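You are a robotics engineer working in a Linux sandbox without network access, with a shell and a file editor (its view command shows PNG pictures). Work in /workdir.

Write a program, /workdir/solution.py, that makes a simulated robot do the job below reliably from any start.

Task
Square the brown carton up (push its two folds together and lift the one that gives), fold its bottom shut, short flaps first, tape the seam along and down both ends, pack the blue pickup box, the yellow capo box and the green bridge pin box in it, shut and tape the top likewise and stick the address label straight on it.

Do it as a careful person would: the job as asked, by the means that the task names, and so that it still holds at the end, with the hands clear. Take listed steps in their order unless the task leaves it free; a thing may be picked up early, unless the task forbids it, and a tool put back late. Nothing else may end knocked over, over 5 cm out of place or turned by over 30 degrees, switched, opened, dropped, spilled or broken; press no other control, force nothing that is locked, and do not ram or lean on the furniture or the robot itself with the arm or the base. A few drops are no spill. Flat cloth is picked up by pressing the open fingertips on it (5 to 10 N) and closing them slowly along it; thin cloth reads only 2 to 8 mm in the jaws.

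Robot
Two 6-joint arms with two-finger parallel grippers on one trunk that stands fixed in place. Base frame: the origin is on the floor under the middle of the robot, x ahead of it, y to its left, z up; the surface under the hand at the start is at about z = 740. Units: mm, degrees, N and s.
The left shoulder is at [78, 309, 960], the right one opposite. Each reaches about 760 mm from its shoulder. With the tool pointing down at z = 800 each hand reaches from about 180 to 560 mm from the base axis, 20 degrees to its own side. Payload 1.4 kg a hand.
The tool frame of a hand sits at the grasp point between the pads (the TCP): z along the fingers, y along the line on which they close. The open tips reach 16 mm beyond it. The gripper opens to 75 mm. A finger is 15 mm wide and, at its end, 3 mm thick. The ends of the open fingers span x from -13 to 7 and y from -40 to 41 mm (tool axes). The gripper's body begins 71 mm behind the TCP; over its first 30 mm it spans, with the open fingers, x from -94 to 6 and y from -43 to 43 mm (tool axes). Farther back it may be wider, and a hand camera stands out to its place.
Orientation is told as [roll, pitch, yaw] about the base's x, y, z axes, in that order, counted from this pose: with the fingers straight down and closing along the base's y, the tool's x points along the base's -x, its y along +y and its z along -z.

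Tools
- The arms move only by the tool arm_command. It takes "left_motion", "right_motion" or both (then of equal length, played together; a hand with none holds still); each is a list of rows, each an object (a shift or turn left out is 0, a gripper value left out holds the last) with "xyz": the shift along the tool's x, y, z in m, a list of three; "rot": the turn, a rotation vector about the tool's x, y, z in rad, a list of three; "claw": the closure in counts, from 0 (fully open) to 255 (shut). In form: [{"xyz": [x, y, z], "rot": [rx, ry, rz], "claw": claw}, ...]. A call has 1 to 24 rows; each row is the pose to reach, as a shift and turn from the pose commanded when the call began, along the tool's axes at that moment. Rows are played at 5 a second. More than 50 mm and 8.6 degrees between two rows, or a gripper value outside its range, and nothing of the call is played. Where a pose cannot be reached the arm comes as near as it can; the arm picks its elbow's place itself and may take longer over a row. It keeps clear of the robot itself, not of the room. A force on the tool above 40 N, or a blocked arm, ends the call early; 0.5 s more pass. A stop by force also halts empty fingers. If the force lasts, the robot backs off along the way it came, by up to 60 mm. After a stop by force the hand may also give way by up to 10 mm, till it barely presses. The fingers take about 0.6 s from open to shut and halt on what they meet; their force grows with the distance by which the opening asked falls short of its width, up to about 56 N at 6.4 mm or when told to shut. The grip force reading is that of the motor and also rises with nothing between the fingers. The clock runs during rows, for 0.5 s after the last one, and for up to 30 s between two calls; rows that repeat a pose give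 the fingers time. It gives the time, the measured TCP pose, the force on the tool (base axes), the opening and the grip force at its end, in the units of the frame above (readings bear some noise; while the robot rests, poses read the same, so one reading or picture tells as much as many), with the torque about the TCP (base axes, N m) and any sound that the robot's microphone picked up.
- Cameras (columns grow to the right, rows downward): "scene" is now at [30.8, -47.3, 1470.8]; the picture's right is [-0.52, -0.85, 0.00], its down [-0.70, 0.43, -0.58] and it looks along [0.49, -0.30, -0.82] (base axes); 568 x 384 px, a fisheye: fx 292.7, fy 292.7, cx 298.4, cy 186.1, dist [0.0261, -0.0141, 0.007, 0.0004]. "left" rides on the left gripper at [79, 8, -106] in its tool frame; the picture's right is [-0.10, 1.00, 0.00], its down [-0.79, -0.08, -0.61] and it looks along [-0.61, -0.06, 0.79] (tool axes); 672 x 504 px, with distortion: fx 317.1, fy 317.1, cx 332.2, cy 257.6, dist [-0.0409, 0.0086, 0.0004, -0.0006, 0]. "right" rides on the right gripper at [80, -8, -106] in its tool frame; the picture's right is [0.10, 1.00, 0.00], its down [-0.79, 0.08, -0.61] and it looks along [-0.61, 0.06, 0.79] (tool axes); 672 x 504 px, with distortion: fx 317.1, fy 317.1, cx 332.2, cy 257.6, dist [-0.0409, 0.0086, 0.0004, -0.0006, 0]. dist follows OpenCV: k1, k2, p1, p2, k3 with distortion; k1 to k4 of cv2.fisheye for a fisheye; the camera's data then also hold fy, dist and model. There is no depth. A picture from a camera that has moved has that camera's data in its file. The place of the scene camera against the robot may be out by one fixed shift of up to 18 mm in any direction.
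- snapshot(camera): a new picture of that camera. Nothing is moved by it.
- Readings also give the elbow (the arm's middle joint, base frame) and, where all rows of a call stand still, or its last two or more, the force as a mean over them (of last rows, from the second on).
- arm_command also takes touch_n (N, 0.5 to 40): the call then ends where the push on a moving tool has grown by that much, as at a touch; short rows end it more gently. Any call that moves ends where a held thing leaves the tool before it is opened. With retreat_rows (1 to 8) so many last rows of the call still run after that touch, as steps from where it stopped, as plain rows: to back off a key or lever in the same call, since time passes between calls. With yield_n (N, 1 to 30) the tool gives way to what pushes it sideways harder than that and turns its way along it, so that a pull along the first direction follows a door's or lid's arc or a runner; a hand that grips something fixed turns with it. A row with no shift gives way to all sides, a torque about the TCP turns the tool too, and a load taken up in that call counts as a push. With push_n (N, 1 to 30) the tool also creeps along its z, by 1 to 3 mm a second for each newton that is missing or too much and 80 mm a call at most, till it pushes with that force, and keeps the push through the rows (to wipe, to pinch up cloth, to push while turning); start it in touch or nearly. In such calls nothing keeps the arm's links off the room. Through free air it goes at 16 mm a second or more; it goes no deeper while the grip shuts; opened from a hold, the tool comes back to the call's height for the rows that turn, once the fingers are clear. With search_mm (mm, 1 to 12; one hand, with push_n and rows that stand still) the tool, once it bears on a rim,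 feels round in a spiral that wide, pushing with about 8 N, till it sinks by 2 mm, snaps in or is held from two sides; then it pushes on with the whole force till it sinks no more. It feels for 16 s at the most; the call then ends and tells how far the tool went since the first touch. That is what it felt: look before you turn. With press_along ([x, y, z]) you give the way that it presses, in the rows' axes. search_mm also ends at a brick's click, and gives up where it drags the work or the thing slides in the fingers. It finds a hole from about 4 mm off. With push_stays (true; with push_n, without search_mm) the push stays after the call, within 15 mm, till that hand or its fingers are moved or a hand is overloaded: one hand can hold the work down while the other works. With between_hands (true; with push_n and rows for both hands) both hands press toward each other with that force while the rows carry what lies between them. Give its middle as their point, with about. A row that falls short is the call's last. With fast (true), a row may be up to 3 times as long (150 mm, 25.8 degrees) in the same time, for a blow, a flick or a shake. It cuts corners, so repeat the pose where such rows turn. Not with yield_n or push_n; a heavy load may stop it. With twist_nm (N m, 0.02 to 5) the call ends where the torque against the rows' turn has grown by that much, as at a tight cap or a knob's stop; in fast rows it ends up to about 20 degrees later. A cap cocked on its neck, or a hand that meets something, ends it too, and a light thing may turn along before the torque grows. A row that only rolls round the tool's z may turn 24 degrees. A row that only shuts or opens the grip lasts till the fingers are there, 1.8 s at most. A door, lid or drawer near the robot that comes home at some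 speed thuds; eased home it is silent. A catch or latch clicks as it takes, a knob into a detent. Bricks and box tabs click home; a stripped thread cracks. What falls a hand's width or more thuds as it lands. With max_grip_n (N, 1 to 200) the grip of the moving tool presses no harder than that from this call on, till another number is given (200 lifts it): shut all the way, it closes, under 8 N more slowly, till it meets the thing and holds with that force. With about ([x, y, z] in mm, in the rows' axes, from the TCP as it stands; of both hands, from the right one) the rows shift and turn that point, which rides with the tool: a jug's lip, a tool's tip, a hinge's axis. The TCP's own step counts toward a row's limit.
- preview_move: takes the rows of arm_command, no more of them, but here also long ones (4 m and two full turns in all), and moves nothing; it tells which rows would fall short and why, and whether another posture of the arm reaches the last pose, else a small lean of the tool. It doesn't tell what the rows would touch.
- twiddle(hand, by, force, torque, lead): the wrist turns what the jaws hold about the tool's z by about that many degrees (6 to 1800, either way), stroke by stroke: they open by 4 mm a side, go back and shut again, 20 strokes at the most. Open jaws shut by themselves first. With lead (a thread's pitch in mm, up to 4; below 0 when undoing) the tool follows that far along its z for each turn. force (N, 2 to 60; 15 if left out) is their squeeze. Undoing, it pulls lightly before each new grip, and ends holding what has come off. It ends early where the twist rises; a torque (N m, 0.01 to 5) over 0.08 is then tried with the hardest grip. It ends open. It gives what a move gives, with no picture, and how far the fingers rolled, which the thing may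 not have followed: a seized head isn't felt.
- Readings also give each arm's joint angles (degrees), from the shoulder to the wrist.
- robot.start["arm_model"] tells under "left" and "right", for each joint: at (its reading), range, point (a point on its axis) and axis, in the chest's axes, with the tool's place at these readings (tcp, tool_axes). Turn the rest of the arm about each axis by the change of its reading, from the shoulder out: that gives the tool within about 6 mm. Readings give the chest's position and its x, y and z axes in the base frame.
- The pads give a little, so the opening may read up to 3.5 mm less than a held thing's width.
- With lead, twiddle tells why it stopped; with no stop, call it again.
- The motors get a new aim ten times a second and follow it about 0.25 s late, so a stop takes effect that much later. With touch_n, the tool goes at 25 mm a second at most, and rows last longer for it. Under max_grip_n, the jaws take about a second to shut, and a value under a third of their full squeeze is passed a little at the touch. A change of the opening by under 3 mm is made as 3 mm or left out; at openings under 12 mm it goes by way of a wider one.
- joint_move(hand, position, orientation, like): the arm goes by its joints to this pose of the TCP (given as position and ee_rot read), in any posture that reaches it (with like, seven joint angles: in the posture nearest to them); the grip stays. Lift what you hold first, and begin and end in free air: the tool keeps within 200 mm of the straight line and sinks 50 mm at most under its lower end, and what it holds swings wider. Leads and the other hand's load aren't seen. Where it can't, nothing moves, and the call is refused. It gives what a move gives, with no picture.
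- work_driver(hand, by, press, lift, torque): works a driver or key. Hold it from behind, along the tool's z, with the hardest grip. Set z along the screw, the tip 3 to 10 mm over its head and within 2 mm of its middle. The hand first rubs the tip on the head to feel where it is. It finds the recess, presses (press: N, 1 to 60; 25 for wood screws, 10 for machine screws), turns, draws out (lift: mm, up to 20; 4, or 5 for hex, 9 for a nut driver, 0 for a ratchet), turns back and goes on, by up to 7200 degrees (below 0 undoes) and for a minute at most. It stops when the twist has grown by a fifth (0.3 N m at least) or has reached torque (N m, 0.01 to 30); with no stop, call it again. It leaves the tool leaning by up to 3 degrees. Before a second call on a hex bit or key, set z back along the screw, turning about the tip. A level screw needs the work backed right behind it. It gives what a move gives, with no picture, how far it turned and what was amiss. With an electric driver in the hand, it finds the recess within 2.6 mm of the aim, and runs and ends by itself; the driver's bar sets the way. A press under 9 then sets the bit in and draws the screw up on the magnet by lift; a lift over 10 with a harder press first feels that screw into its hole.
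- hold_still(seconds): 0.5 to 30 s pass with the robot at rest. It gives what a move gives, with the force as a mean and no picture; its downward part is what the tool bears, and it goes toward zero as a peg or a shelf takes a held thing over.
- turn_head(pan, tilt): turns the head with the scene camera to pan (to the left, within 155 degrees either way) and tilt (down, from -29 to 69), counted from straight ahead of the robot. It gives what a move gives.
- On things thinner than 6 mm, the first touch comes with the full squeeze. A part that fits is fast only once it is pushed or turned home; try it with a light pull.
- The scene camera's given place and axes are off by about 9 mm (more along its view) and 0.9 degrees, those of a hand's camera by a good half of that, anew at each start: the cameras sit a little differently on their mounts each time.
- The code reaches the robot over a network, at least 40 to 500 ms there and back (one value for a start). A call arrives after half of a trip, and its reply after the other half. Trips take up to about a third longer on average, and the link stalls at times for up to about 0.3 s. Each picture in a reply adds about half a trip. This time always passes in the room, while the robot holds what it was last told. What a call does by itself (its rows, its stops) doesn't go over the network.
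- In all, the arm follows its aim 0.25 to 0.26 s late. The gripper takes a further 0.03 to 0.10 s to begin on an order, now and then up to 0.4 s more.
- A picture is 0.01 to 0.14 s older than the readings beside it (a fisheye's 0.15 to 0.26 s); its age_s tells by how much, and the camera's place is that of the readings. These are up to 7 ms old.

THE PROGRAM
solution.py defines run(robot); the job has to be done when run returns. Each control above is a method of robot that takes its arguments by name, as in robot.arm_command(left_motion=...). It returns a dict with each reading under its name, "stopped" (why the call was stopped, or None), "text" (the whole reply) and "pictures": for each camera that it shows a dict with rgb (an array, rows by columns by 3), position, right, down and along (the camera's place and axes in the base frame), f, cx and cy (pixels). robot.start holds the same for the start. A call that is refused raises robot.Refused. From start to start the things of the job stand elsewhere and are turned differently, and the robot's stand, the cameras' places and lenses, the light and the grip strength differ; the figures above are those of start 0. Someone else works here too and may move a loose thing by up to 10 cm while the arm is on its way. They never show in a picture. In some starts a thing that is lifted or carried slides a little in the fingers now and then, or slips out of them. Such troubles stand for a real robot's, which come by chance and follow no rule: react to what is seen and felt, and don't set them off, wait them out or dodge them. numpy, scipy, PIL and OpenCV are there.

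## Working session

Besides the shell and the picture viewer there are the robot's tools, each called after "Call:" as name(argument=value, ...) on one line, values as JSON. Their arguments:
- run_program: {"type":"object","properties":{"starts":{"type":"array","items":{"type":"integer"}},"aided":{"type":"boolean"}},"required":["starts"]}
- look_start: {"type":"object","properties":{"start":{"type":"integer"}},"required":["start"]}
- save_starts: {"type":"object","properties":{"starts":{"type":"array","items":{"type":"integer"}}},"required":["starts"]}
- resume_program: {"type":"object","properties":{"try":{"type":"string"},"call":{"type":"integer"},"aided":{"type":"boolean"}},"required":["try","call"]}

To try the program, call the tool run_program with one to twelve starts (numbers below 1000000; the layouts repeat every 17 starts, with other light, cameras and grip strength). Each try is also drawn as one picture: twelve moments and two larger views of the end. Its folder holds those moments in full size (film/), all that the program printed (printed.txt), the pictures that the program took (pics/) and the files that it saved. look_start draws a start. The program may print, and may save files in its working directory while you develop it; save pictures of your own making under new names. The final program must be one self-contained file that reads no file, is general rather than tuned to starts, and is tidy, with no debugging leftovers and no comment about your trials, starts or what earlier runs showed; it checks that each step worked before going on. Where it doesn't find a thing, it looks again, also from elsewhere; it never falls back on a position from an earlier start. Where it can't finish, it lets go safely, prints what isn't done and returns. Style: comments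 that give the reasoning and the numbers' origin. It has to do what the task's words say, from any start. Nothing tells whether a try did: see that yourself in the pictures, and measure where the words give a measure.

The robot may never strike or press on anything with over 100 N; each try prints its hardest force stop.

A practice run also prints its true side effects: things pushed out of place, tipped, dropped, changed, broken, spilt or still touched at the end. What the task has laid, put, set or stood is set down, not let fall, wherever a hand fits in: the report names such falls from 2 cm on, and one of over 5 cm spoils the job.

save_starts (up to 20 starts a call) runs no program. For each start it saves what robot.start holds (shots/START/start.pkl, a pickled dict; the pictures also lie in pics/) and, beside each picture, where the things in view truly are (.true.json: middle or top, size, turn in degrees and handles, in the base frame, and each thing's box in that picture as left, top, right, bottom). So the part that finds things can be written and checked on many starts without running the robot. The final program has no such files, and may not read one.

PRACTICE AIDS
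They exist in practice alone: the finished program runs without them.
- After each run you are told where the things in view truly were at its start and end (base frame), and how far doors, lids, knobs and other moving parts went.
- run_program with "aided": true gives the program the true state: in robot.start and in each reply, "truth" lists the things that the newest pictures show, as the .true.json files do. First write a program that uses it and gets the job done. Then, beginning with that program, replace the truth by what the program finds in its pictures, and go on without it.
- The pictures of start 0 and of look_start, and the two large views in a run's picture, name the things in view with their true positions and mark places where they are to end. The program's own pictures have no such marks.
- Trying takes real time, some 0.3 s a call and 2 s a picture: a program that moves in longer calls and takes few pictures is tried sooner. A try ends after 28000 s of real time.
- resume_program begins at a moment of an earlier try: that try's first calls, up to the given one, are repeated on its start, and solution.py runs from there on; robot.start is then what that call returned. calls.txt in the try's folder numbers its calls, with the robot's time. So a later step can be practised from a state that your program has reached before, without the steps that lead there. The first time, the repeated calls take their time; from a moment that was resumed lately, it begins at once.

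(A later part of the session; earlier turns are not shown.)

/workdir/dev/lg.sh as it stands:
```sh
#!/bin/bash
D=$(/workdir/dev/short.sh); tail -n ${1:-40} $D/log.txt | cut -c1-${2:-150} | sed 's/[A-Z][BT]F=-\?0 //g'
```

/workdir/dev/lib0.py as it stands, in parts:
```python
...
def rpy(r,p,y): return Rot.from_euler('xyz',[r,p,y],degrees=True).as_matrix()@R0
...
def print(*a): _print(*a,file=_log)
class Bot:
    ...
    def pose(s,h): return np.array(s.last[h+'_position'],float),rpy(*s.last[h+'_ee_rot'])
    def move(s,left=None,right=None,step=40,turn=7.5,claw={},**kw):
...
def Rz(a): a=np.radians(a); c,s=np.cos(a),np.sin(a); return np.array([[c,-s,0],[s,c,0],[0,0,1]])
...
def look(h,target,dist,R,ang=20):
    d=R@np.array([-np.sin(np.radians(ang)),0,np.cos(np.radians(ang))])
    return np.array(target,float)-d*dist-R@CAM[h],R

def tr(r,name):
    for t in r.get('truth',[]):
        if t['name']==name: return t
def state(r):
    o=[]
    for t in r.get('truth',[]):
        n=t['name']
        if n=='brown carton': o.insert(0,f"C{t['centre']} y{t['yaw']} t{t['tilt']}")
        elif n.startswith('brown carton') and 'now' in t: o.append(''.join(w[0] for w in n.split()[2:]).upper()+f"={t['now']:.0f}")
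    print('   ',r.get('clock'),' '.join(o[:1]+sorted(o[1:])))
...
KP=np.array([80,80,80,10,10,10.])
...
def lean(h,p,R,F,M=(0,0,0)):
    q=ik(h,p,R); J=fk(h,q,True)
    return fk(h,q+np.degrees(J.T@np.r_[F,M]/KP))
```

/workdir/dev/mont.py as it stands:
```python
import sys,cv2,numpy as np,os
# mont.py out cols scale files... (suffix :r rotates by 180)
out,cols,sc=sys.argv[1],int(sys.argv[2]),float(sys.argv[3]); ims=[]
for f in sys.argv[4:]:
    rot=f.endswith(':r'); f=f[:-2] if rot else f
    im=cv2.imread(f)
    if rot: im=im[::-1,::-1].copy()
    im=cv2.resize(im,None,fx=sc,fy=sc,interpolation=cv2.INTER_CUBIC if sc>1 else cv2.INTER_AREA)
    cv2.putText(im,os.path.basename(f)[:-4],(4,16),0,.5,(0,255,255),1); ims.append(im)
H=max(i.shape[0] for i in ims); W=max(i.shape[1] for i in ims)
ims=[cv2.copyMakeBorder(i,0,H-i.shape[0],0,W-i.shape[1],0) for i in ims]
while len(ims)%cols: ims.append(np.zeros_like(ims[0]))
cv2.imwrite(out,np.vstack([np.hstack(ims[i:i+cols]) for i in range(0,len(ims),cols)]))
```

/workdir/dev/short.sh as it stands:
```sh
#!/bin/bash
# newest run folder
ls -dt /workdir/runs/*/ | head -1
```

```bash
cd /workdir
cat dev/lib0.py > solution.py; cat >> solution.py <<'E'
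def run(robot):
    b=Bot(robot); z=np.array([0,0,1.])
    robot.turn_head(pan=-20,tilt=58)
    b.move(left=([330,50,900],rpy(-30,-15,0)),right=([380,-420,900],rpy(10,-15,0)),claw={'right':255,'left':255})
    for name,rl,rr,vl,vr in [('both overhang',-5,3,0,0),('L over R under',-5,25,0,0),('vertical',-20,20,0,0),('flaps',-10,25,-75,-75),('flaps under',-45,25,-75,-75)]:
        r=robot.snapshot(camera='scene'); c=tr(r,'brown carton'); print('==',name); state(r)
        y=c['yaw']; u=Rz(y)[:,0]; v=Rz(y)[:,1];  o=np.array(c['centre']); o[2]=740
        P=lambda a,bb,cc: o+a*u+bb*v+cc*z
        RL=Rz(y+90)@rpy(rl,-15,0); RR=Rz(y+90)@rpy(rr,-15,0)
        b.move(left=(P(-122,vl,40),RL),right=(P(275,vr,40),RR),step=25)
        b.move(left=(P(-122,vl,4),RL),right=(P(275,vr,8),RR),step=5)
        pl=b.pose('left')[0]; zr=b.pose('right')[0][2]-740
        b.move(left=lean('left',pl,RL,-z*10),right=(P(275,vr,zr),RR),step=15)
        for F,dz in ((4,0),(6,0),(8,0),(10,20),(10,40),(13,40),(16,40),(20,40),(24,40)):
            pr=b.pose('right')[0]; a=(pr-o)@u
            r=b.move(left=lean('left',pl,RL,u*F*.7-z*10),right=lean('right',P(a,vr,zr+1+dz),RR,-u*F+z*F*dz/370),step=6); state(r)
            if tr(r,'brown carton left wall')['now']>8: break
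        print('RESULT',name,F,dz,tr(r,'brown carton left wall')['now'])
        r=robot.snapshot(camera='left'); r=robot.snapshot(camera='right'); r=robot.snapshot(camera='scene')
        b.move(left=lean('left',pl,RL,-z*5),right=lean('right',P(a+5,vr,zr+2),RR,-u*3),step=8)
        b.move(left=(pl-u*10,RL),right=(P(280,vr,zr+3),RR),step=10)
        b.move(left=(pl-u*30+z*100,RL),right=(P(280,vr,120),RR))
E
```

```text
(no output)
```

Call:
run_program(starts=[11], aided=true)

```text
start 11: the program ran to its end; ended at 144 s after 97 calls; force stops 0; side effects: none; picture: runs/014_start11/film.png
truly, at the start (base frame, mm): brown carton middle [386.0, -157.0, 742.0], turned -86.0 degrees; blue pickup box middle [261.0, 81.0, 758.0], turned 111.0 degrees; brown carton inside top [342.0, -160.0, 818.0], turned -86.0 degrees; yellow capo box middle [411.0, 72.0, 754.0], turned 136.0 degrees; green bridge pin box middle [453.0, 190.0, 753.0], turned 128.0 degrees; address label middle [584.0, 97.0, 815.0], turned -85.0 degrees; knurled brass nut middle [256.0, 400.0, 756.0], turned -90.0 degrees; chrome dome knob middle [310.0, 410.0, 749.0], turned -90.0 degrees; knurled brass nut middle [256.0, 350.0, 756.0], turned -90.0 degrees; new potentiometer middle [363.0, 417.0, 758.0], turned -90.0 degrees; chrome dome knob middle [310.0, 350.0, 749.0], turned -90.0 degrees; nut rail middle [256.0, 350.0, 747.0], turned -90.0 degrees; brown carton left bottom flap middle [299.0, -128.0, 748.0], turned to 0.0 degrees (shut 90.0, open 0.0); brown carton front bottom flap middle [298.0, -163.0, 742.0], turned to 0.0 degrees (shut 90.0, open 0.0); new potentiometer middle [363.0, 349.0, 758.0], turned -90.0 degrees; knurled brass nut middle [256.0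, 300.0, 756.0], turned -90.0 degrees
truly, at the end (base frame, mm): brown carton middle [415.0, -20.0, 742.0], turned -101.0 degrees; blue pickup box middle [253.0, 113.0, 758.0], turned 124.0 degrees; brown carton inside top [371.0, -11.0, 818.0], turned -101.0 degrees; yellow capo box middle [418.0, 117.0, 754.0], turned 169.0 degrees; green bridge pin box middle [453.0, 190.0, 753.0], turned 128.0 degrees; address label middle [584.0, 97.0, 815.0], turned -85.0 degrees; brown carton left bottom flap middle [339.0, 32.0, 748.0], turned to 0.4 degrees (shut 90.0, open 0.0); brown carton front bottom flap middle [328.0, -2.0, 742.0], turned to 0.0 degrees (shut 90.0, open 0.0); brown carton left wall middle [422.0, 15.0, 748.0], turned to 2.0 degrees (shut 90.0, open 0.0); red tape gun middle [420.0, -524.0, 769.0], turned 2.0 degrees; brown carton left top flap middle [505.0, -2.0, 748.0], turned to 0.0 degrees (shut 90.0, open 0.0); brown carton back bottom flap middle [298.0, -149.0, 751.0], turned to -0.9 degrees (shut 90.0, open 0.0); brown carton right wall middle [378.0, -201.0, 744.0], turned to 2.0 degrees (shut 90.0, open 0.0); brown carton right bottom flap middle [295.0, -184.0, 745.0], turned to 1.0 degrees (shut 90.0, open 0.0); brown carton back wall middle [385.0, -167.0, 751.0], turned to 178.0 degrees (shut 90.0, open 0.0); brown carton right top flap middle [461.0, -218.0, 744.0], turned to 0.1 degrees (shut 90.0, open 0.0)
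truly, parts that move: brown carton left bottom flap turns from 90 (shut) to 0 (open) degrees: 0 at the start, 0 to 0.7 on the way, 0.4 at the end; brown carton front bottom flap turns from 90 (shut) to 0 (open) degrees: 0 at the start, -0.3 to 0 on the way, 0 at the end; brown carton back wall turns from 90 (shut) to 0 (open) degrees: 178 at the start, 178 to 178 on the way, 178 at the end; brown carton back bottom flap turns from 90 (shut) to 0 (open) degrees: 0 at the start, -2.6 to 0 on the way, -0.9 at the end; brown carton back top flap turns from 90 (shut) to 0 (open) degrees: 0 at the start, 0 to 0.1 on the way, 0.1 at the end; brown carton left wall turns from 90 (shut) to 0 (open) degrees: 2 at the start, 2 to 2 on the way, 2 at the end; brown carton left top flap turns from 90 (shut) to 0 (open) degrees: 0 at the start, 0 to 0 on the way, 0 at the end; brown carton front top flap turns from 90 (shut) to 0 (open) degrees: 0 at the start, 0 to 0 on the way, 0 at the end
```

```bash
cd /workdir; D=$(dev/short.sh); grep -A1 -B1 "==\|RESULT\|STOP\|UNRE" $D/log.txt | grep -v "^[lr] \|^--" | sed 's/[A-Z][BT]F=-\?0 //g'
```

```text
== both overhang
    None C[386.0, -157.0, 742.0] y-86.0 t0 BW=178 LW=2
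    24.5 C[387.0, -140.0, 755.0] y-86.0 t7 BW=178 LW=2
RESULT both overhang 24 40 2.0
== L over R under
    None C[386.0, -141.0, 742.0] y-86.0 t0 BW=178 LW=2 RW=2
    52.0 C[386.0, -125.0, 756.0] y-85.0 t7 BW=178 LW=2 RW=2
RESULT L over R under 24 40 2.0
== vertical
    None C[385.0, -125.0, 742.0] y-86.0 t0 BW=178 LW=2 RW=2
    79.3 C[387.0, -115.0, 755.0] y-86.0 t7 BW=178 LW=2 RW=2
RESULT vertical 24 40 2.0
== flaps
    None C[386.0, -116.0, 742.0] y-86.0 t0 BW=178 LW=2 RW=2
    106.8 C[397.0, -102.0, 756.0] y-88.0 t7 BW=178 LW=2 RW=2
RESULT flaps 24 40 2.0
== flaps under
    None C[396.0, -104.0, 742.0] y-89.0 t0 BW=178 LW=2 RBF=0
    135.0 C[416.0, -24.0, 756.0] y-103.0 t8 BBF=-3 BW=178 LBF=1 LW=2 RBF=-1
RESULT flaps under 24 40 2.0
```

```bash
cd /workdir; ls runs/011_start11/pics/*.png runs/014_start11/pics/*left.png runs/010_start11/pics/*.png | xargs -n1 basename | tr '\n' ' '; python3 - <<'E'
import cv2,numpy as np,glob
def crop(f,box,s):
    im=cv2.imread(f)[::-1,::-1]; x0,y0,x1,y1=box
    c=cv2.resize(im[y0:y1,x0:x1],None,fx=s,fy=s,interpolation=cv2.INTER_CUBIC)
    c=(255*(c/255.)**0.7).astype(np.uint8); cv2.putText(c,f[5:8]+f[-14:],(4,16),0,.6,(0,255,255),1); return c
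g=lambda p: sorted(glob.glob(p))
a=crop(g('runs/010_start11/pics/*left.png')[1],(190,230,490,350),2.6); b=crop(g('runs/011_start11/pics/*left.png')[1],(190,230,490,350),2.6)
c=crop(g('runs/010_start11/pics/*right.png')[1],(190,230,490,400),2.6); d=crop(g('runs/011_start11/pics/*right.png')[1],(190,230,490,400),2.6)
cv2.imwrite('tmp/m.png',np.vstack([np.hstack([a,b]),np.hstack([c,d])]))
E
```

```text
000_left.png 000_right.png 000_scene.png 003_scene.png 018_left.png 019_right.png 020_scene.png 000_left.png 000_right.png 000_scene.png 003_scene.png 020_left.png 021_right.png 022_scene.png 000_left.png 019_left.png 042_left.png 065_left.png 088_left.png 110_left.png 
```

View /workdir/tmp/m.png

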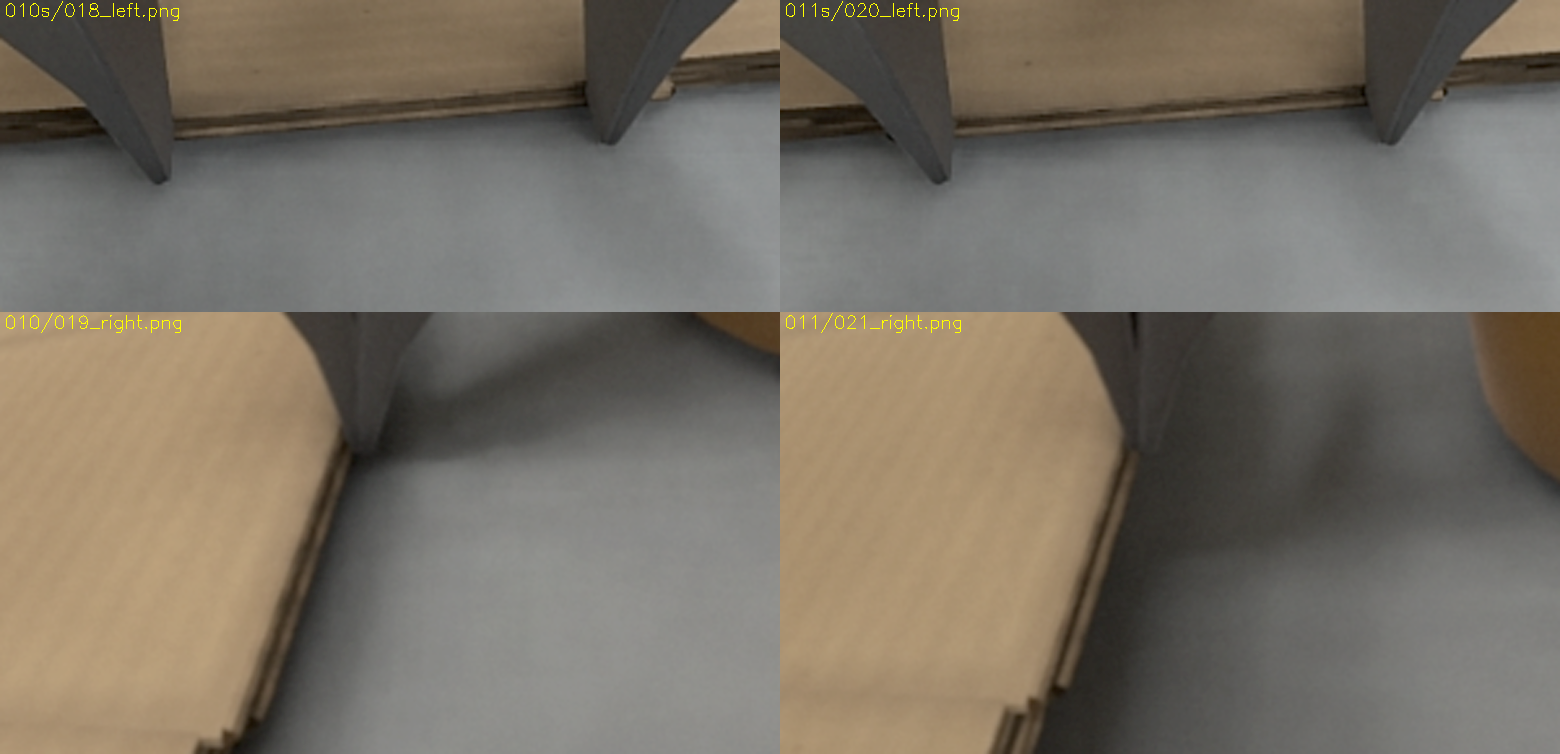

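```bash
cd /workdir; cat dev/lib0.py > solution.py; cat >> solution.py <<'E'
def run(robot):
    b=Bot(robot); z=np.array([0,0,1.])
    robot.turn_head(pan=-20,tilt=58)
    b.move(left=([330,50,900],rpy(-30,-15,0)),right=([380,-420,900],rpy(10,-15,0)),claw={'right':255,'left':255})
    for name,Rl,Rr,vl,vr in [('side over',rpy(12,-25,0),rpy(-18,-15,0),0,0),('x over',Rz(-90)@rpy(0,-25,0),rpy(-18,-15,0),0,0),('xx over',Rz(-90)@rpy(0,-25,0),Rz(80)@rpy(0,-5,0),0,0)]:
        r=robot.snapshot(camera='scene'); c=tr(r,'brown carton'); print('==',name); state(r)
        y=c['yaw']; u=Rz(y)[:,0]; v=Rz(y)[:,1];  o=np.array(c['centre']); o[2]=740
        P=lambda a,bb,cc: o+a*u+bb*v+cc*z
        RL=Rz(y+90)@Rl; RR=Rz(y+90)@Rr
        b.move(left=(P(-128,vl,40),RL),right=(P(280,vr,40),RR),step=25)
        b.move(left=(P(-128,vl,4),RL),right=(P(280,vr,8),RR),step=5)
        pl=b.pose('left')[0]; zr=b.pose('right')[0][2]-740
        b.move(left=lean('left',pl,RL,-z*10),right=(P(280,vr,zr),RR),step=15)
        for F,dz in ((4,0),(6,0),(8,0),(10,0),(10,20),(10,40),(13,40),(16,40),(20,40),(24,40)):
            pr=b.pose('right')[0]; a=(pr-o)@u
            r=b.move(left=lean('left',pl,RL,u*F*.7-z*10),right=lean('right',P(a,vr,zr+1+dz),RR,-u*F+z*F*dz/370),step=6); state(r)
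            if tr(r,'brown carton left wall')['now']>8: break
        print('RESULT',name,F,dz,tr(r,'brown carton left wall')['now'])
        r=robot.snapshot(camera='left'); r=robot.snapshot(camera='right'); r=robot.snapshot(camera='scene')
        b.move(left=lean('left',pl,RL,-z*5),right=lean('right',P(a+5,vr,zr+2),RR,-u*3),step=8)
        b.move(left=(pl-u*10,RL),right=(P(280,vr,zr+3),RR),step=10)
        b.move(left=(pl-u*30+z*100,RL),right=(P(280,vr,120),RR))
    # profile of the right hand seen by the left camera
    r=robot.snapshot(camera='scene'); state(r)
    R=rpy(0,-60,-90); 
    b.move(left=([330,150,960],R),right=([380,-150,900],rpy(0,0,0)))
    b.move(left=look('left',[400,-150,930],300,R,15)); robot.snapshot(camera='left')
    b.move(right=([400,-150,900],rpy(0,0,90)),claw={'right':255}); robot.snapshot(camera='left')
    b.move(right=([400,-150,900],rpy(0,0,90)),claw={'right':0}); robot.hold_still(seconds=1); robot.snapshot(camera='left')
E
```

```text
(no output)
```

Call:
run_program(starts=[11], aided=true)

```text
start 11: the program ran to its end; ended at 105 s after 71 calls; force stops 0; side effects: none; picture: runs/015_start11/film.png
truly, at the start (base frame, mm): brown carton middle [386.0, -157.0, 742.0], turned -86.0 degrees; blue pickup box middle [261.0, 81.0, 758.0], turned 111.0 degrees; brown carton inside top [342.0, -160.0, 818.0], turned -86.0 degrees; yellow capo box middle [411.0, 72.0, 754.0], turned 136.0 degrees; green bridge pin box middle [453.0, 190.0, 753.0], turned 128.0 degrees; address label middle [584.0, 97.0, 815.0], turned -85.0 degrees; knurled brass nut middle [256.0, 400.0, 756.0], turned -90.0 degrees; chrome dome knob middle [310.0, 410.0, 749.0], turned -90.0 degrees; knurled brass nut middle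 [256.0, 350.0, 756.0], turned -90.0 degrees; new potentiometer middle [363.0, 417.0, 758.0], turned -90.0 degrees; chrome dome knob middle [310.0, 350.0, 749.0], turned -90.0 degrees; nut rail middle [256.0, 350.0, 747.0], turned -90.0 degrees; brown carton left bottom flap middle [299.0, -128.0, 748.0], turned to 0.0 degrees (shut 90.0, open 0.0); brown carton front bottom flap middle [298.0, -163.0, 742.0], turned to 0.0 degrees (shut 90.0, open 0.0); new potentiometer middle [363.0, 349.0, 758.0], turned -90.0 degrees; knurled brass nut middle [256.0, 300.0, 756.0], turned -90.0 degrees
truly, at the end (base frame, mm): blue pickup box middle [261.0, 81.0, 758.0], turned 111.0 degrees; brown carton inside top [334.0, -105.0, 818.0], turned -89.0 degrees; yellow capo box middle [411.0, 72.0, 754.0], turned 136.0 degrees; green bridge pin box middle [453.0, 190.0, 753.0], turned 128.0 degrees; address label middle [584.0, 97.0, 815.0], turned -85.0 degrees; brown carton left wall middle [378.0, -69.0, 748.0], turned to 2.0 degrees (shut 90.0, open 0.0); brown carton front top flap middle [467.0, -102.0, 742.0], turned to 0.0 degrees (shut 90.0, open 0.0); brown carton back wall middle [382.0, -254.0, 751.0], turned to 178.0 degrees (shut 90.0, open 0.0); brown carton left top flap middle [463.0, -67.0, 748.0], turned to 0.0 degrees (shut 90.0, open 0.0); brown carton back top flap middle [471.0, -252.0, 751.0], turned to 0.1 degrees (shut 90.0, open 0.0); brown carton front bottom flap middle [290.0, -106.0, 742.0], turned to 0.1 degrees (shut 90.0, open 0.0); brown carton left bottom flap middle [293.0, -71.0, 748.0], turned to 0.0 degrees (shut 90.0, open 0.0); brown carton back bottom flap middle [293.0, -256.0, 751.0], turned to 0.0 degrees (shut 90.0, open 0.0);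 carton leaflet middle [675.0, -206.0, 873.0], turned -86.0 degrees; label feeder middle [610.0, 99.0, 777.0], turned -85.0 degrees; cream coil cover middle [422.0, 280.0, 749.0], turned -90.0 degrees
truly, parts that move: brown carton left bottom flap turns from 90 (shut) to 0 (open) degrees: 0 at the start, 0 to 0 on the way, 0 at the end; brown carton front bottom flap turns from 90 (shut) to 0 (open) degrees: 0 at the start, 0 to 0.1 on the way, 0.1 at the end; brown carton back wall turns from 90 (shut) to 0 (open) degrees: 178 at the start, 178 to 178 on the way, 178 at the end; brown carton back bottom flap turns from 90 (shut) to 0 (open) degrees: 0 at the start, 0 to 0 on the way, 0 at the end; brown carton back top flap turns from 90 (shut) to 0 (open) degrees: 0 at the start, 0 to 0.1 on the way, 0.1 at the end; brown carton left wall turns from 90 (shut) to 0 (open) degrees: 2 at the start, 2 to 2 on the way, 2 at the end; brown carton left top flap turns from 90 (shut) to 0 (open) degrees: 0 at the start, 0 to 0 on the way, 0 at the end; brown carton front top flap turns from 90 (shut) to 0 (open) degrees: 0 at the start, 0 to 0 on the way, 0 at the end
```

```bash
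cd /workdir; D=$(dev/short.sh); grep -A1 -B1 "==\|RESULT\|STOP\|UNRE" $D/log.txt | grep -v "^[lr] \|^--" | sed 's/[A-Z][BT]F=-\?0 //g'; F=($(ls $D/pics/*left.png | tail -n 3)); python3 dev/mont.py tmp/m.png 3 0.8 ${F[0]}:r ${F[1]}:r ${F[2]}:r; cat ${F[0]%png}json; tail -n 4 $D/log.txt
```

```text
== side over
    None C[386.0, -157.0, 742.0] y-86.0 t0 BW=178 LW=2
    25.4 C[384.0, -133.0, 755.0] y-87.0 t7 BW=178 LW=2
RESULT side over 24 40 2.0
== x over
    None C[382.0, -129.0, 742.0] y-87.0 t0 BW=178 LW=2
    55.7 C[381.0, -118.0, 755.0] y-87.0 t6 BW=178 LW=2
RESULT x over 24 40 2.0
== xx over
    None C[379.0, -118.0, 742.0] y-88.0 t0 BW=178 LW=2
    84.6 C[379.0, -104.0, 755.0] y-88.0 t6 BW=178 LW=2
RESULT xx over 24 40 2.0
{"position": [396.2, 140.6, 1008.0], "right": [0.9953, -0.053, 0.0811], "down": [-0.0729, 0.1404, 0.9874], "along": [-0.0637, -0.9887, 0.136], "f": 317.1, "cx": 332.2, "cy": 257.6, "fy": 317.1, "dist": [-0.0409, 0.0086, 0.0004, -0.0006, 0], "model": "radial", "age_s": 0.103}r cmd [ 380. -150.  900.] got [ 382.5 -149.   901.8] [0.6, -0.6, 0.0] F [1.0, -0.2, -0.5] w 0.0 dq [0.1 0.2 0.2 0.4 0.3 0.1]
l cmd [ 392.     8.5 1023.1] got [ 386.8   10.2 1023.5] [-0.5, -60.3, -89.7] F [-1.8, 2.4, 0.1] w 0.0 dq [-0.1  1.1 -1.3  0.2  0.4 -0.1]
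r cmd [ 400. -150.  900.] got [ 400.  -150.8  894.7] [1.0, 0.4, 89.1] F [1.8, 0.9, 0.0] w 0.0 dq [ 0.2 -1.3  0.7 -0.4  0.2 -0.7]
r cmd [ 400. -150.  900.] got [ 399.  -151.2  894.8] [1.0, 0.5, 89.6] F [0.7, 0.5, 0.1] w 75.2 dq [ 0.1 -1.1  0.3 -0.3  0.1 -0.3]
```

View /workdir/tmp/m.png

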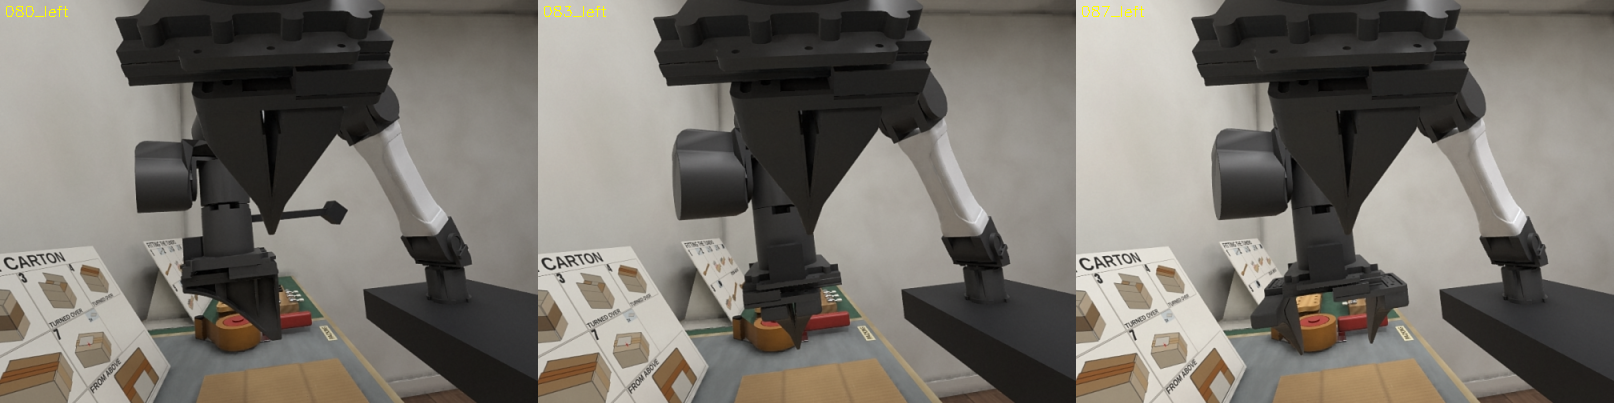

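```bash
cd /workdir; ls -R dev | head -30; cat dev/lib0.py; ls runs
```

```text
dev:
kin.py
lg.sh
lib0.py
mont.py
short.sh
import warnings; warnings.simplefilter('ignore')
import numpy as np, cv2, pickle, os, time
from scipy.spatial.transform import Rotation as Rot
R0=np.diag([-1.,1.,-1.])
def rpy(r,p,y): return Rot.from_euler('xyz',[r,p,y],degrees=True).as_matrix()@R0
def to_rpy(R): return Rot.from_matrix(R@R0).as_euler('xyz',degrees=True)
_log=open('log.txt','w',buffering=1) if os.path.exists('.link') else None
_print=print
def print(*a): _print(*a,file=_log)
class Bot:
    def __init__(s,robot):
        s.r=robot; s.last=robot.start; s.cmd={}
        for h in('left','right'): s.cmd[h]=s.pose(h)
    def pose(s,h): return np.array(s.last[h+'_position'],float),rpy(*s.last[h+'_ee_rot'])
    def move(s,left=None,right=None,step=40,turn=7.5,claw={},**kw):
        tg={h:t for h,t in(('left',left),('right',right)) if t is not None}
        n=1
        for h,(p,R) in tg.items():
            p0,Ra=s.cmd[h]
            n=max(n,int(np.ceil(np.linalg.norm(np.array(p)-p0)/step)),int(np.ceil(np.degrees(Rot.from_matrix(Ra.T@R).magnitude())/turn)))
        path={}
        for h,(p,R) in tg.items():
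            p0,Ra=s.cmd[h]; rv=Rot.from_matrix(Ra.T@R).as_rotvec()
            path[h]=[(p0+(np.array(p)-p0)*(i+1)/n,Ra@Rot.from_rotvec(rv*(i+1)/n).as_matrix()) for i in range(n)]
        for h in tg:
            m=min(margin(h,p,R) for p,R in path[h])
            if m<0: print('UNREACHABLE',h,tg[h][0],m); return s.last
        for a in range(0,n,24):
            args={}
            for h in tg:
                p0,Ra=s.cmd[h]; rows=[]
                for p,R in path[h][a:a+24]:
                    row={'xyz':(Ra.T@(p-p0)/1000).tolist(),'rot':Rot.from_matrix(Ra.T@R).as_rotvec().tolist()}
                    if h in claw: row['claw']=claw[h]
                    rows.append(row)
                args[h+'_motion']=rows; s.cmd[h]=path[h][a:a+24][-1]
            s.last=s.r.arm_command(**args,**kw)
            if s.last['stopped']:
                print('STOP',s.last['stopped'])
                for h in tg: s.cmd[h]=s.pose(h)
                break
        for h in tg:
            p,R=s.pose(h); q=ik(h,*s.cmd[h]); dq=None if q is None else q-np.delete(s.last[h+'_joint angles'],2); print(h[0],'cmd',s.cmd[h][0],'got',p,s.last[h+'_ee_rot'],'F',s.last[h+'_contact_force'],'w',s.last[h+'_grip_width'],'dq',dq)
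        return s.last

    def servo(s,n=2,gain=1.,**tg):
        s.move(**tg)
        for i in range(n):
            new={}
            for h,(p,R) in tg.items():
                pm,Rm=s.pose(h); pc,Rc=s.cmd[h]; new[h]=(pc+gain*(p-pm),Rot.from_rotvec(gain*Rot.from_matrix(R@Rm.T).as_rotvec()).as_matrix()@Rc)
            s.move(**new)
        return s.last
    def rel(s,step=10,**kw):
        tg={h:(s.cmd[h][0]+np.array(kw.pop(h)),s.cmd[h][1]) for h in('left','right') if h in kw}
        return s.move(step=step,**tg,**kw)
def Rx(a): a=np.radians(a); c,s=np.cos(a),np.sin(a); return np.array([[1,0,0],[0,c,-s],[0,s,c]])
def Ry(a): a=np.radians(a); c,s=np.cos(a),np.sin(a); return np.array([[c,0,s],[0,1,0],[-s,0,c]])
def Rz(a): a=np.radians(a); c,s=np.cos(a),np.sin(a); return np.array([[c,-s,0],[s,c,0],[0,0,1]])
T0=np.array([[0,0,1.],[0,1,0],[-1,0,0]])
SG={'left':-1,'right':1}
LO=np.array([-148,-88,2,-88,2,-118.]); HI=np.array([173,118,175,88,178,118.])
L3=np.hypot(245,60); A3=np.degrees(np.arctan2(60,245))
def ik(h,p,R):
    sg=SG[h]; W=np.array(p,float)-166.3*R[:,2]-44*R[:,0]-[60,-300*sg,960]
    yaw=np.degrees(np.arctan2(W[1],W[0])); M=Rz(-yaw)@R@T0.T
    psi=np.degrees(np.arcsin(np.clip(M[1,0],-1,1))); phi=np.degrees(np.arctan2(-M[2,0],M[0,0]))
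    N=Rz(-psi)@Ry(-phi)@M; roll=np.degrees(np.arctan2(N[2,1],N[1,1]))
    r=np.hypot(W[0],W[1])-20-74*np.cos(np.radians(phi)); z=W[2]+74*np.sin(np.radians(phi))
    d=np.hypot(r,z); c=(264**2+d*d-L3**2)/(2*264*d)
    if abs(c)>1: return None
    q2=90-np.degrees(np.arctan2(z,r))-np.degrees(np.arccos(c))
    e=264*np.array([np.sin(np.radians(q2)),np.cos(np.radians(q2))])
    fa=-np.degrees(np.arctan2(z-e[1],r-e[0]))+A3
    return np.array([sg*yaw,q2,fa-q2+90,phi-fa,90-sg*psi,sg*roll])
def margin(h,p,R):
    q=ik(h,p,R)
    return -99 if q is None else min((q-LO).min(),(HI-q).min())
CAM={'left':np.array([79,8,-106.]),'right':np.array([80,-8,-106.])}
def look(h,target,dist,R,ang=20):
    d=R@np.array([-np.sin(np.radians(ang)),0,np.cos(np.radians(ang))])
    return np.array(target,float)-d*dist-R@CAM[h],R

def tr(r,name):
    for t in r.get('truth',[]):
        if t['name']==name: return t
def state(r):
    o=[]
    for t in r.get('truth',[]):
        n=t['name']
        if n=='brown carton': o.insert(0,f"C{t['centre']} y{t['yaw']} t{t['tilt']}")
        elif n.startswith('brown carton') and 'now' in t: o.append(''.join(w[0] for w in n.split()[2:]).upper()+f"={t['now']:.0f}")
    print('   ',r.get('clock'),' '.join(o[:1]+sorted(o[1:])))
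np.set_printoptions(precision=1,suppress=True)
KP=np.array([80,80,80,10,10,10.])
def fk(h,q,jac=False):
    sg=SG[h]; R=Rz(sg*q[0]); p=np.array([60,-300*sg,960.]); pts=[p]; ax=[np.array([0,0,sg*1.])]
    p=p+R@[20,0,0]; pts.append(p); ax.append(R[:,1]); R=R@Ry(q[1])
    p=p+R@[0,0,264]; pts.append(p); ax.append(R[:,1]); R=R@Ry(q[2]-90)
    p=p+R@[245,0,60]; pts.append(p); ax.append(R[:,1]); R=R@Ry(q[3])
    p=p+R@[74,0,0]; pts.append(p); ax.append(-sg*R[:,2]); R=R@Rz(-sg*(q[4]-90))
    pts.append(p); ax.append(sg*R[:,0]); R=R@Rx(sg*q[5])
    p=p+R@[166.3,0,-44]; R=R@T0
    if jac: return np.array([np.r_[np.cross(a,(p-o)/1000),a] for a,o in zip(ax,pts)]).T
    return p,R
def lean(h,p,R,F,M=(0,0,0)):
    q=ik(h,p,R); J=fk(h,q,True)
    return fk(h,q+np.degrees(J.T@np.r_[F,M]/KP))
002_start0
003_start0
004_start0
005_start0
006_start11
007_start11
008_start11
009_start11
010_start11
011_start11
012_start11
013_start11
014_start11
015_start11
```

```bash
cd /workdir; diff <(cat dev/lib0.py) solution.py | sed 's/^> //' | head -150; cat dev/mont.py dev/short.sh dev/lg.sh; cat shots/11/pics/*scene*.true.json | head -80
```

```text
108a109,137
def run(robot):
    b=Bot(robot); z=np.array([0,0,1.])
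    robot.turn_head(pan=-20,tilt=58)
    b.move(left=([330,50,900],rpy(-30,-15,0)),right=([380,-420,900],rpy(10,-15,0)),claw={'right':255,'left':255})
    for name,Rl,Rr,vl,vr in [('side over',rpy(12,-25,0),rpy(-18,-15,0),0,0),('x over',Rz(-90)@rpy(0,-25,0),rpy(-18,-15,0),0,0),('xx over',Rz(-90)@rpy(0,-25,0),Rz(80)@rpy(0,-5,0),0,0)]:
        r=robot.snapshot(camera='scene'); c=tr(r,'brown carton'); print('==',name); state(r)
        y=c['yaw']; u=Rz(y)[:,0]; v=Rz(y)[:,1];  o=np.array(c['centre']); o[2]=740
        P=lambda a,bb,cc: o+a*u+bb*v+cc*z
        RL=Rz(y+90)@Rl; RR=Rz(y+90)@Rr
        b.move(left=(P(-128,vl,40),RL),right=(P(280,vr,40),RR),step=25)
        b.move(left=(P(-128,vl,4),RL),right=(P(280,vr,8),RR),step=5)
        pl=b.pose('left')[0]; zr=b.pose('right')[0][2]-740
        b.move(left=lean('left',pl,RL,-z*10),right=(P(280,vr,zr),RR),step=15)
        for F,dz in ((4,0),(6,0),(8,0),(10,0),(10,20),(10,40),(13,40),(16,40),(20,40),(24,40)):
            pr=b.pose('right')[0]; a=(pr-o)@u
            r=b.move(left=lean('left',pl,RL,u*F*.7-z*10),right=lean('right',P(a,vr,zr+1+dz),RR,-u*F+z*F*dz/370),step=6); state(r)
            if tr(r,'brown carton left wall')['now']>8: break
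        print('RESULT',name,F,dz,tr(r,'brown carton left wall')['now'])
        r=robot.snapshot(camera='left'); r=robot.snapshot(camera='right'); r=robot.snapshot(camera='scene')
        b.move(left=lean('left',pl,RL,-z*5),right=lean('right',P(a+5,vr,zr+2),RR,-u*3),step=8)
        b.move(left=(pl-u*10,RL),right=(P(280,vr,zr+3),RR),step=10)
        b.move(left=(pl-u*30+z*100,RL),right=(P(280,vr,120),RR))
    # profile of the right hand seen by the left camera
    r=robot.snapshot(camera='scene'); state(r)
    R=rpy(0,-60,-90); 
    b.move(left=([330,150,960],R),right=([380,-150,900],rpy(0,0,0)))
    b.move(left=look('left',[400,-150,930],300,R,15)); robot.snapshot(camera='left')
    b.move(right=([400,-150,900],rpy(0,0,90)),claw={'right':255}); robot.snapshot(camera='left')
    b.move(right=([400,-150,900],rpy(0,0,90)),claw={'right':0}); robot.hold_still(seconds=1); robot.snapshot(camera='left')
import sys,cv2,numpy as np,os
# mont.py out cols scale files... (suffix :r rotates by 180)
out,cols,sc=sys.argv[1],int(sys.argv[2]),float(sys.argv[3]); ims=[]
for f in sys.argv[4:]:
    rot=f.endswith(':r'); f=f[:-2] if rot else f
    im=cv2.imread(f)
    if rot: im=im[::-1,::-1].copy()
    im=cv2.resize(im,None,fx=sc,fy=sc,interpolation=cv2.INTER_CUBIC if sc>1 else cv2.INTER_AREA)
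    cv2.putText(im,os.path.basename(f)[:-4],(4,16),0,.5,(0,255,255),1); ims.append(im)
H=max(i.shape[0] for i in ims); W=max(i.shape[1] for i in ims)
ims=[cv2.copyMakeBorder(i,0,H-i.shape[0],0,W-i.shape[1],0) for i in ims]
while len(ims)%cols: ims.append(np.zeros_like(ims[0]))
cv2.imwrite(out,np.vstack([np.hstack(ims[i:i+cols]) for i in range(0,len(ims),cols)]))
#!/bin/bash
# newest run folder
ls -dt /workdir/runs/*/ | head -1
#!/bin/bash
D=$(/workdir/dev/short.sh); tail -n ${1:-40} $D/log.txt | cut -c1-${2:-150} | sed 's/[A-Z][BT]F=-\?0 //g'
{"time_s": 0.0, "things": [{"name": "brown carton", "centre": [386.0, -157.0, 742.0], "size": [220.0, 101.0, 4.0], "yaw": -86.0, "tilt": 0, "foot_top_z": [740.0, 743.0]}, {"name": "blue pickup box", "centre": [261.0, 81.0, 758.0], "size": [100.0, 52.0, 36.0], "yaw": 111.0, "tilt": 0, "foot_top_z": [740.0, 776.0], "box": [275, 200, 318, 229]}, {"name": "brown carton inside", "top": [342.0, -160.0, 818.0], "size": [208.0, 138.0], "yaw": -86.0}, {"name": "yellow capo box", "centre": [411.0, 72.0, 754.0], "size": [95.0, 48.0, 28.0], "yaw": 136.0, "tilt": 0, "foot_top_z": [740.0, 768.0], "box": [292, 150, 330, 182]}, {"name": "green bridge pin box", "centre": [453.0, 190.0, 753.0], "size": [70.0, 42.0, 26.0], "yaw": 128.0, "tilt": 0, "foot_top_z": [740.0, 766.0], "box": [259, 134, 288, 158]}, {"name": "address label", "centre": [584.0, 97.0, 815.0], "size": [76.0, 114.0, 0.0], "yaw": -85.0, "tilt": 0, "foot_top_z": [814.0, 816.0], "box": [300, 88, 329, 119]}, {"name": "knurled brass nut", "centre": [256.0, 400.0, 756.0], "size": [15.0, 15.0, 5.0], "yaw": -90.0, "tilt": 0, "foot_top_z": [754.0, 759.0]}, {"name": "chrome dome knob", "centre": [310.0, 410.0, 749.0], "size": [19.0, 19.0, 19.0], "yaw": -90.0, "tilt": 0, "foot_top_z": [740.0,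 759.0], "box": [185, 171, 192, 180]}, {"name": "knurled brass nut", "centre": [256.0, 350.0, 756.0], "size": [15.0, 15.0, 5.0], "yaw": -90.0, "tilt": 0, "foot_top_z": [754.0, 759.0]}, {"name": "new potentiometer", "centre": [363.0, 417.0, 758.0], "size": [30.0, 24.0, 36.0], "yaw": -90.0, "tilt": 0, "foot_top_z": [740.0, 776.0], "box": [187, 153, 199, 164]}, {"name": "chrome dome knob", "centre": [310.0, 350.0, 749.0], "size": [19.0, 19.0, 19.0], "yaw": -90.0, "tilt": 0, "foot_top_z": [740.0, 759.0], "box": [204, 175, 211, 184]}, {"name": "nut rail", "centre": [256.0, 350.0, 747.0], "size": [150.0, 30.0, 14.0], "yaw": -90.0, "tilt": 0, "foot_top_z": [740.0, 754.0], "box": [176, 187, 228, 208]}, {"name": "brown carton left bottom flap", "centre": [299.0, -128.0, 748.0], "handles": [[271.0, -154.0, 749.0]], "moves": "turns", "axis": [0.06, -1.0, 0.03], "pivot": [337.0, -125.0, 748.0], "now": 0.0, "shut_open": [90.0, 0.0], "box": [348, 200, 403, 236]}, {"name": "brown carton front bottom flap", "centre": [298.0, -163.0, 742.0], "handles": [[266.0, -129.0, 742.0]], "moves": "turns", "axis": [-0.06, 1.0, 0.0], "pivot": [336.0, -161.0, 742.0], "now": 0.0, "shut_open": [90.0, 0.0], "box": [347, 209, 426, 242]}, {"name": "new potentiometer", "centre": [363.0, 349.0, 758.0], "size": [30.0, 24.0, 36.0], "yaw": -90.0, "tilt": 0, "foot_top_z": [740.0, 776.0], "box": [208, 157, 219, 168]}, {"name": "knurled brass nut", "centre": [256.0, 300.0, 756.0], "size": [15.0, 15.0, 5.0], "yaw": -90.0, "tilt": 0, "foot_top_z": [754.0, 759.0]}]}
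```

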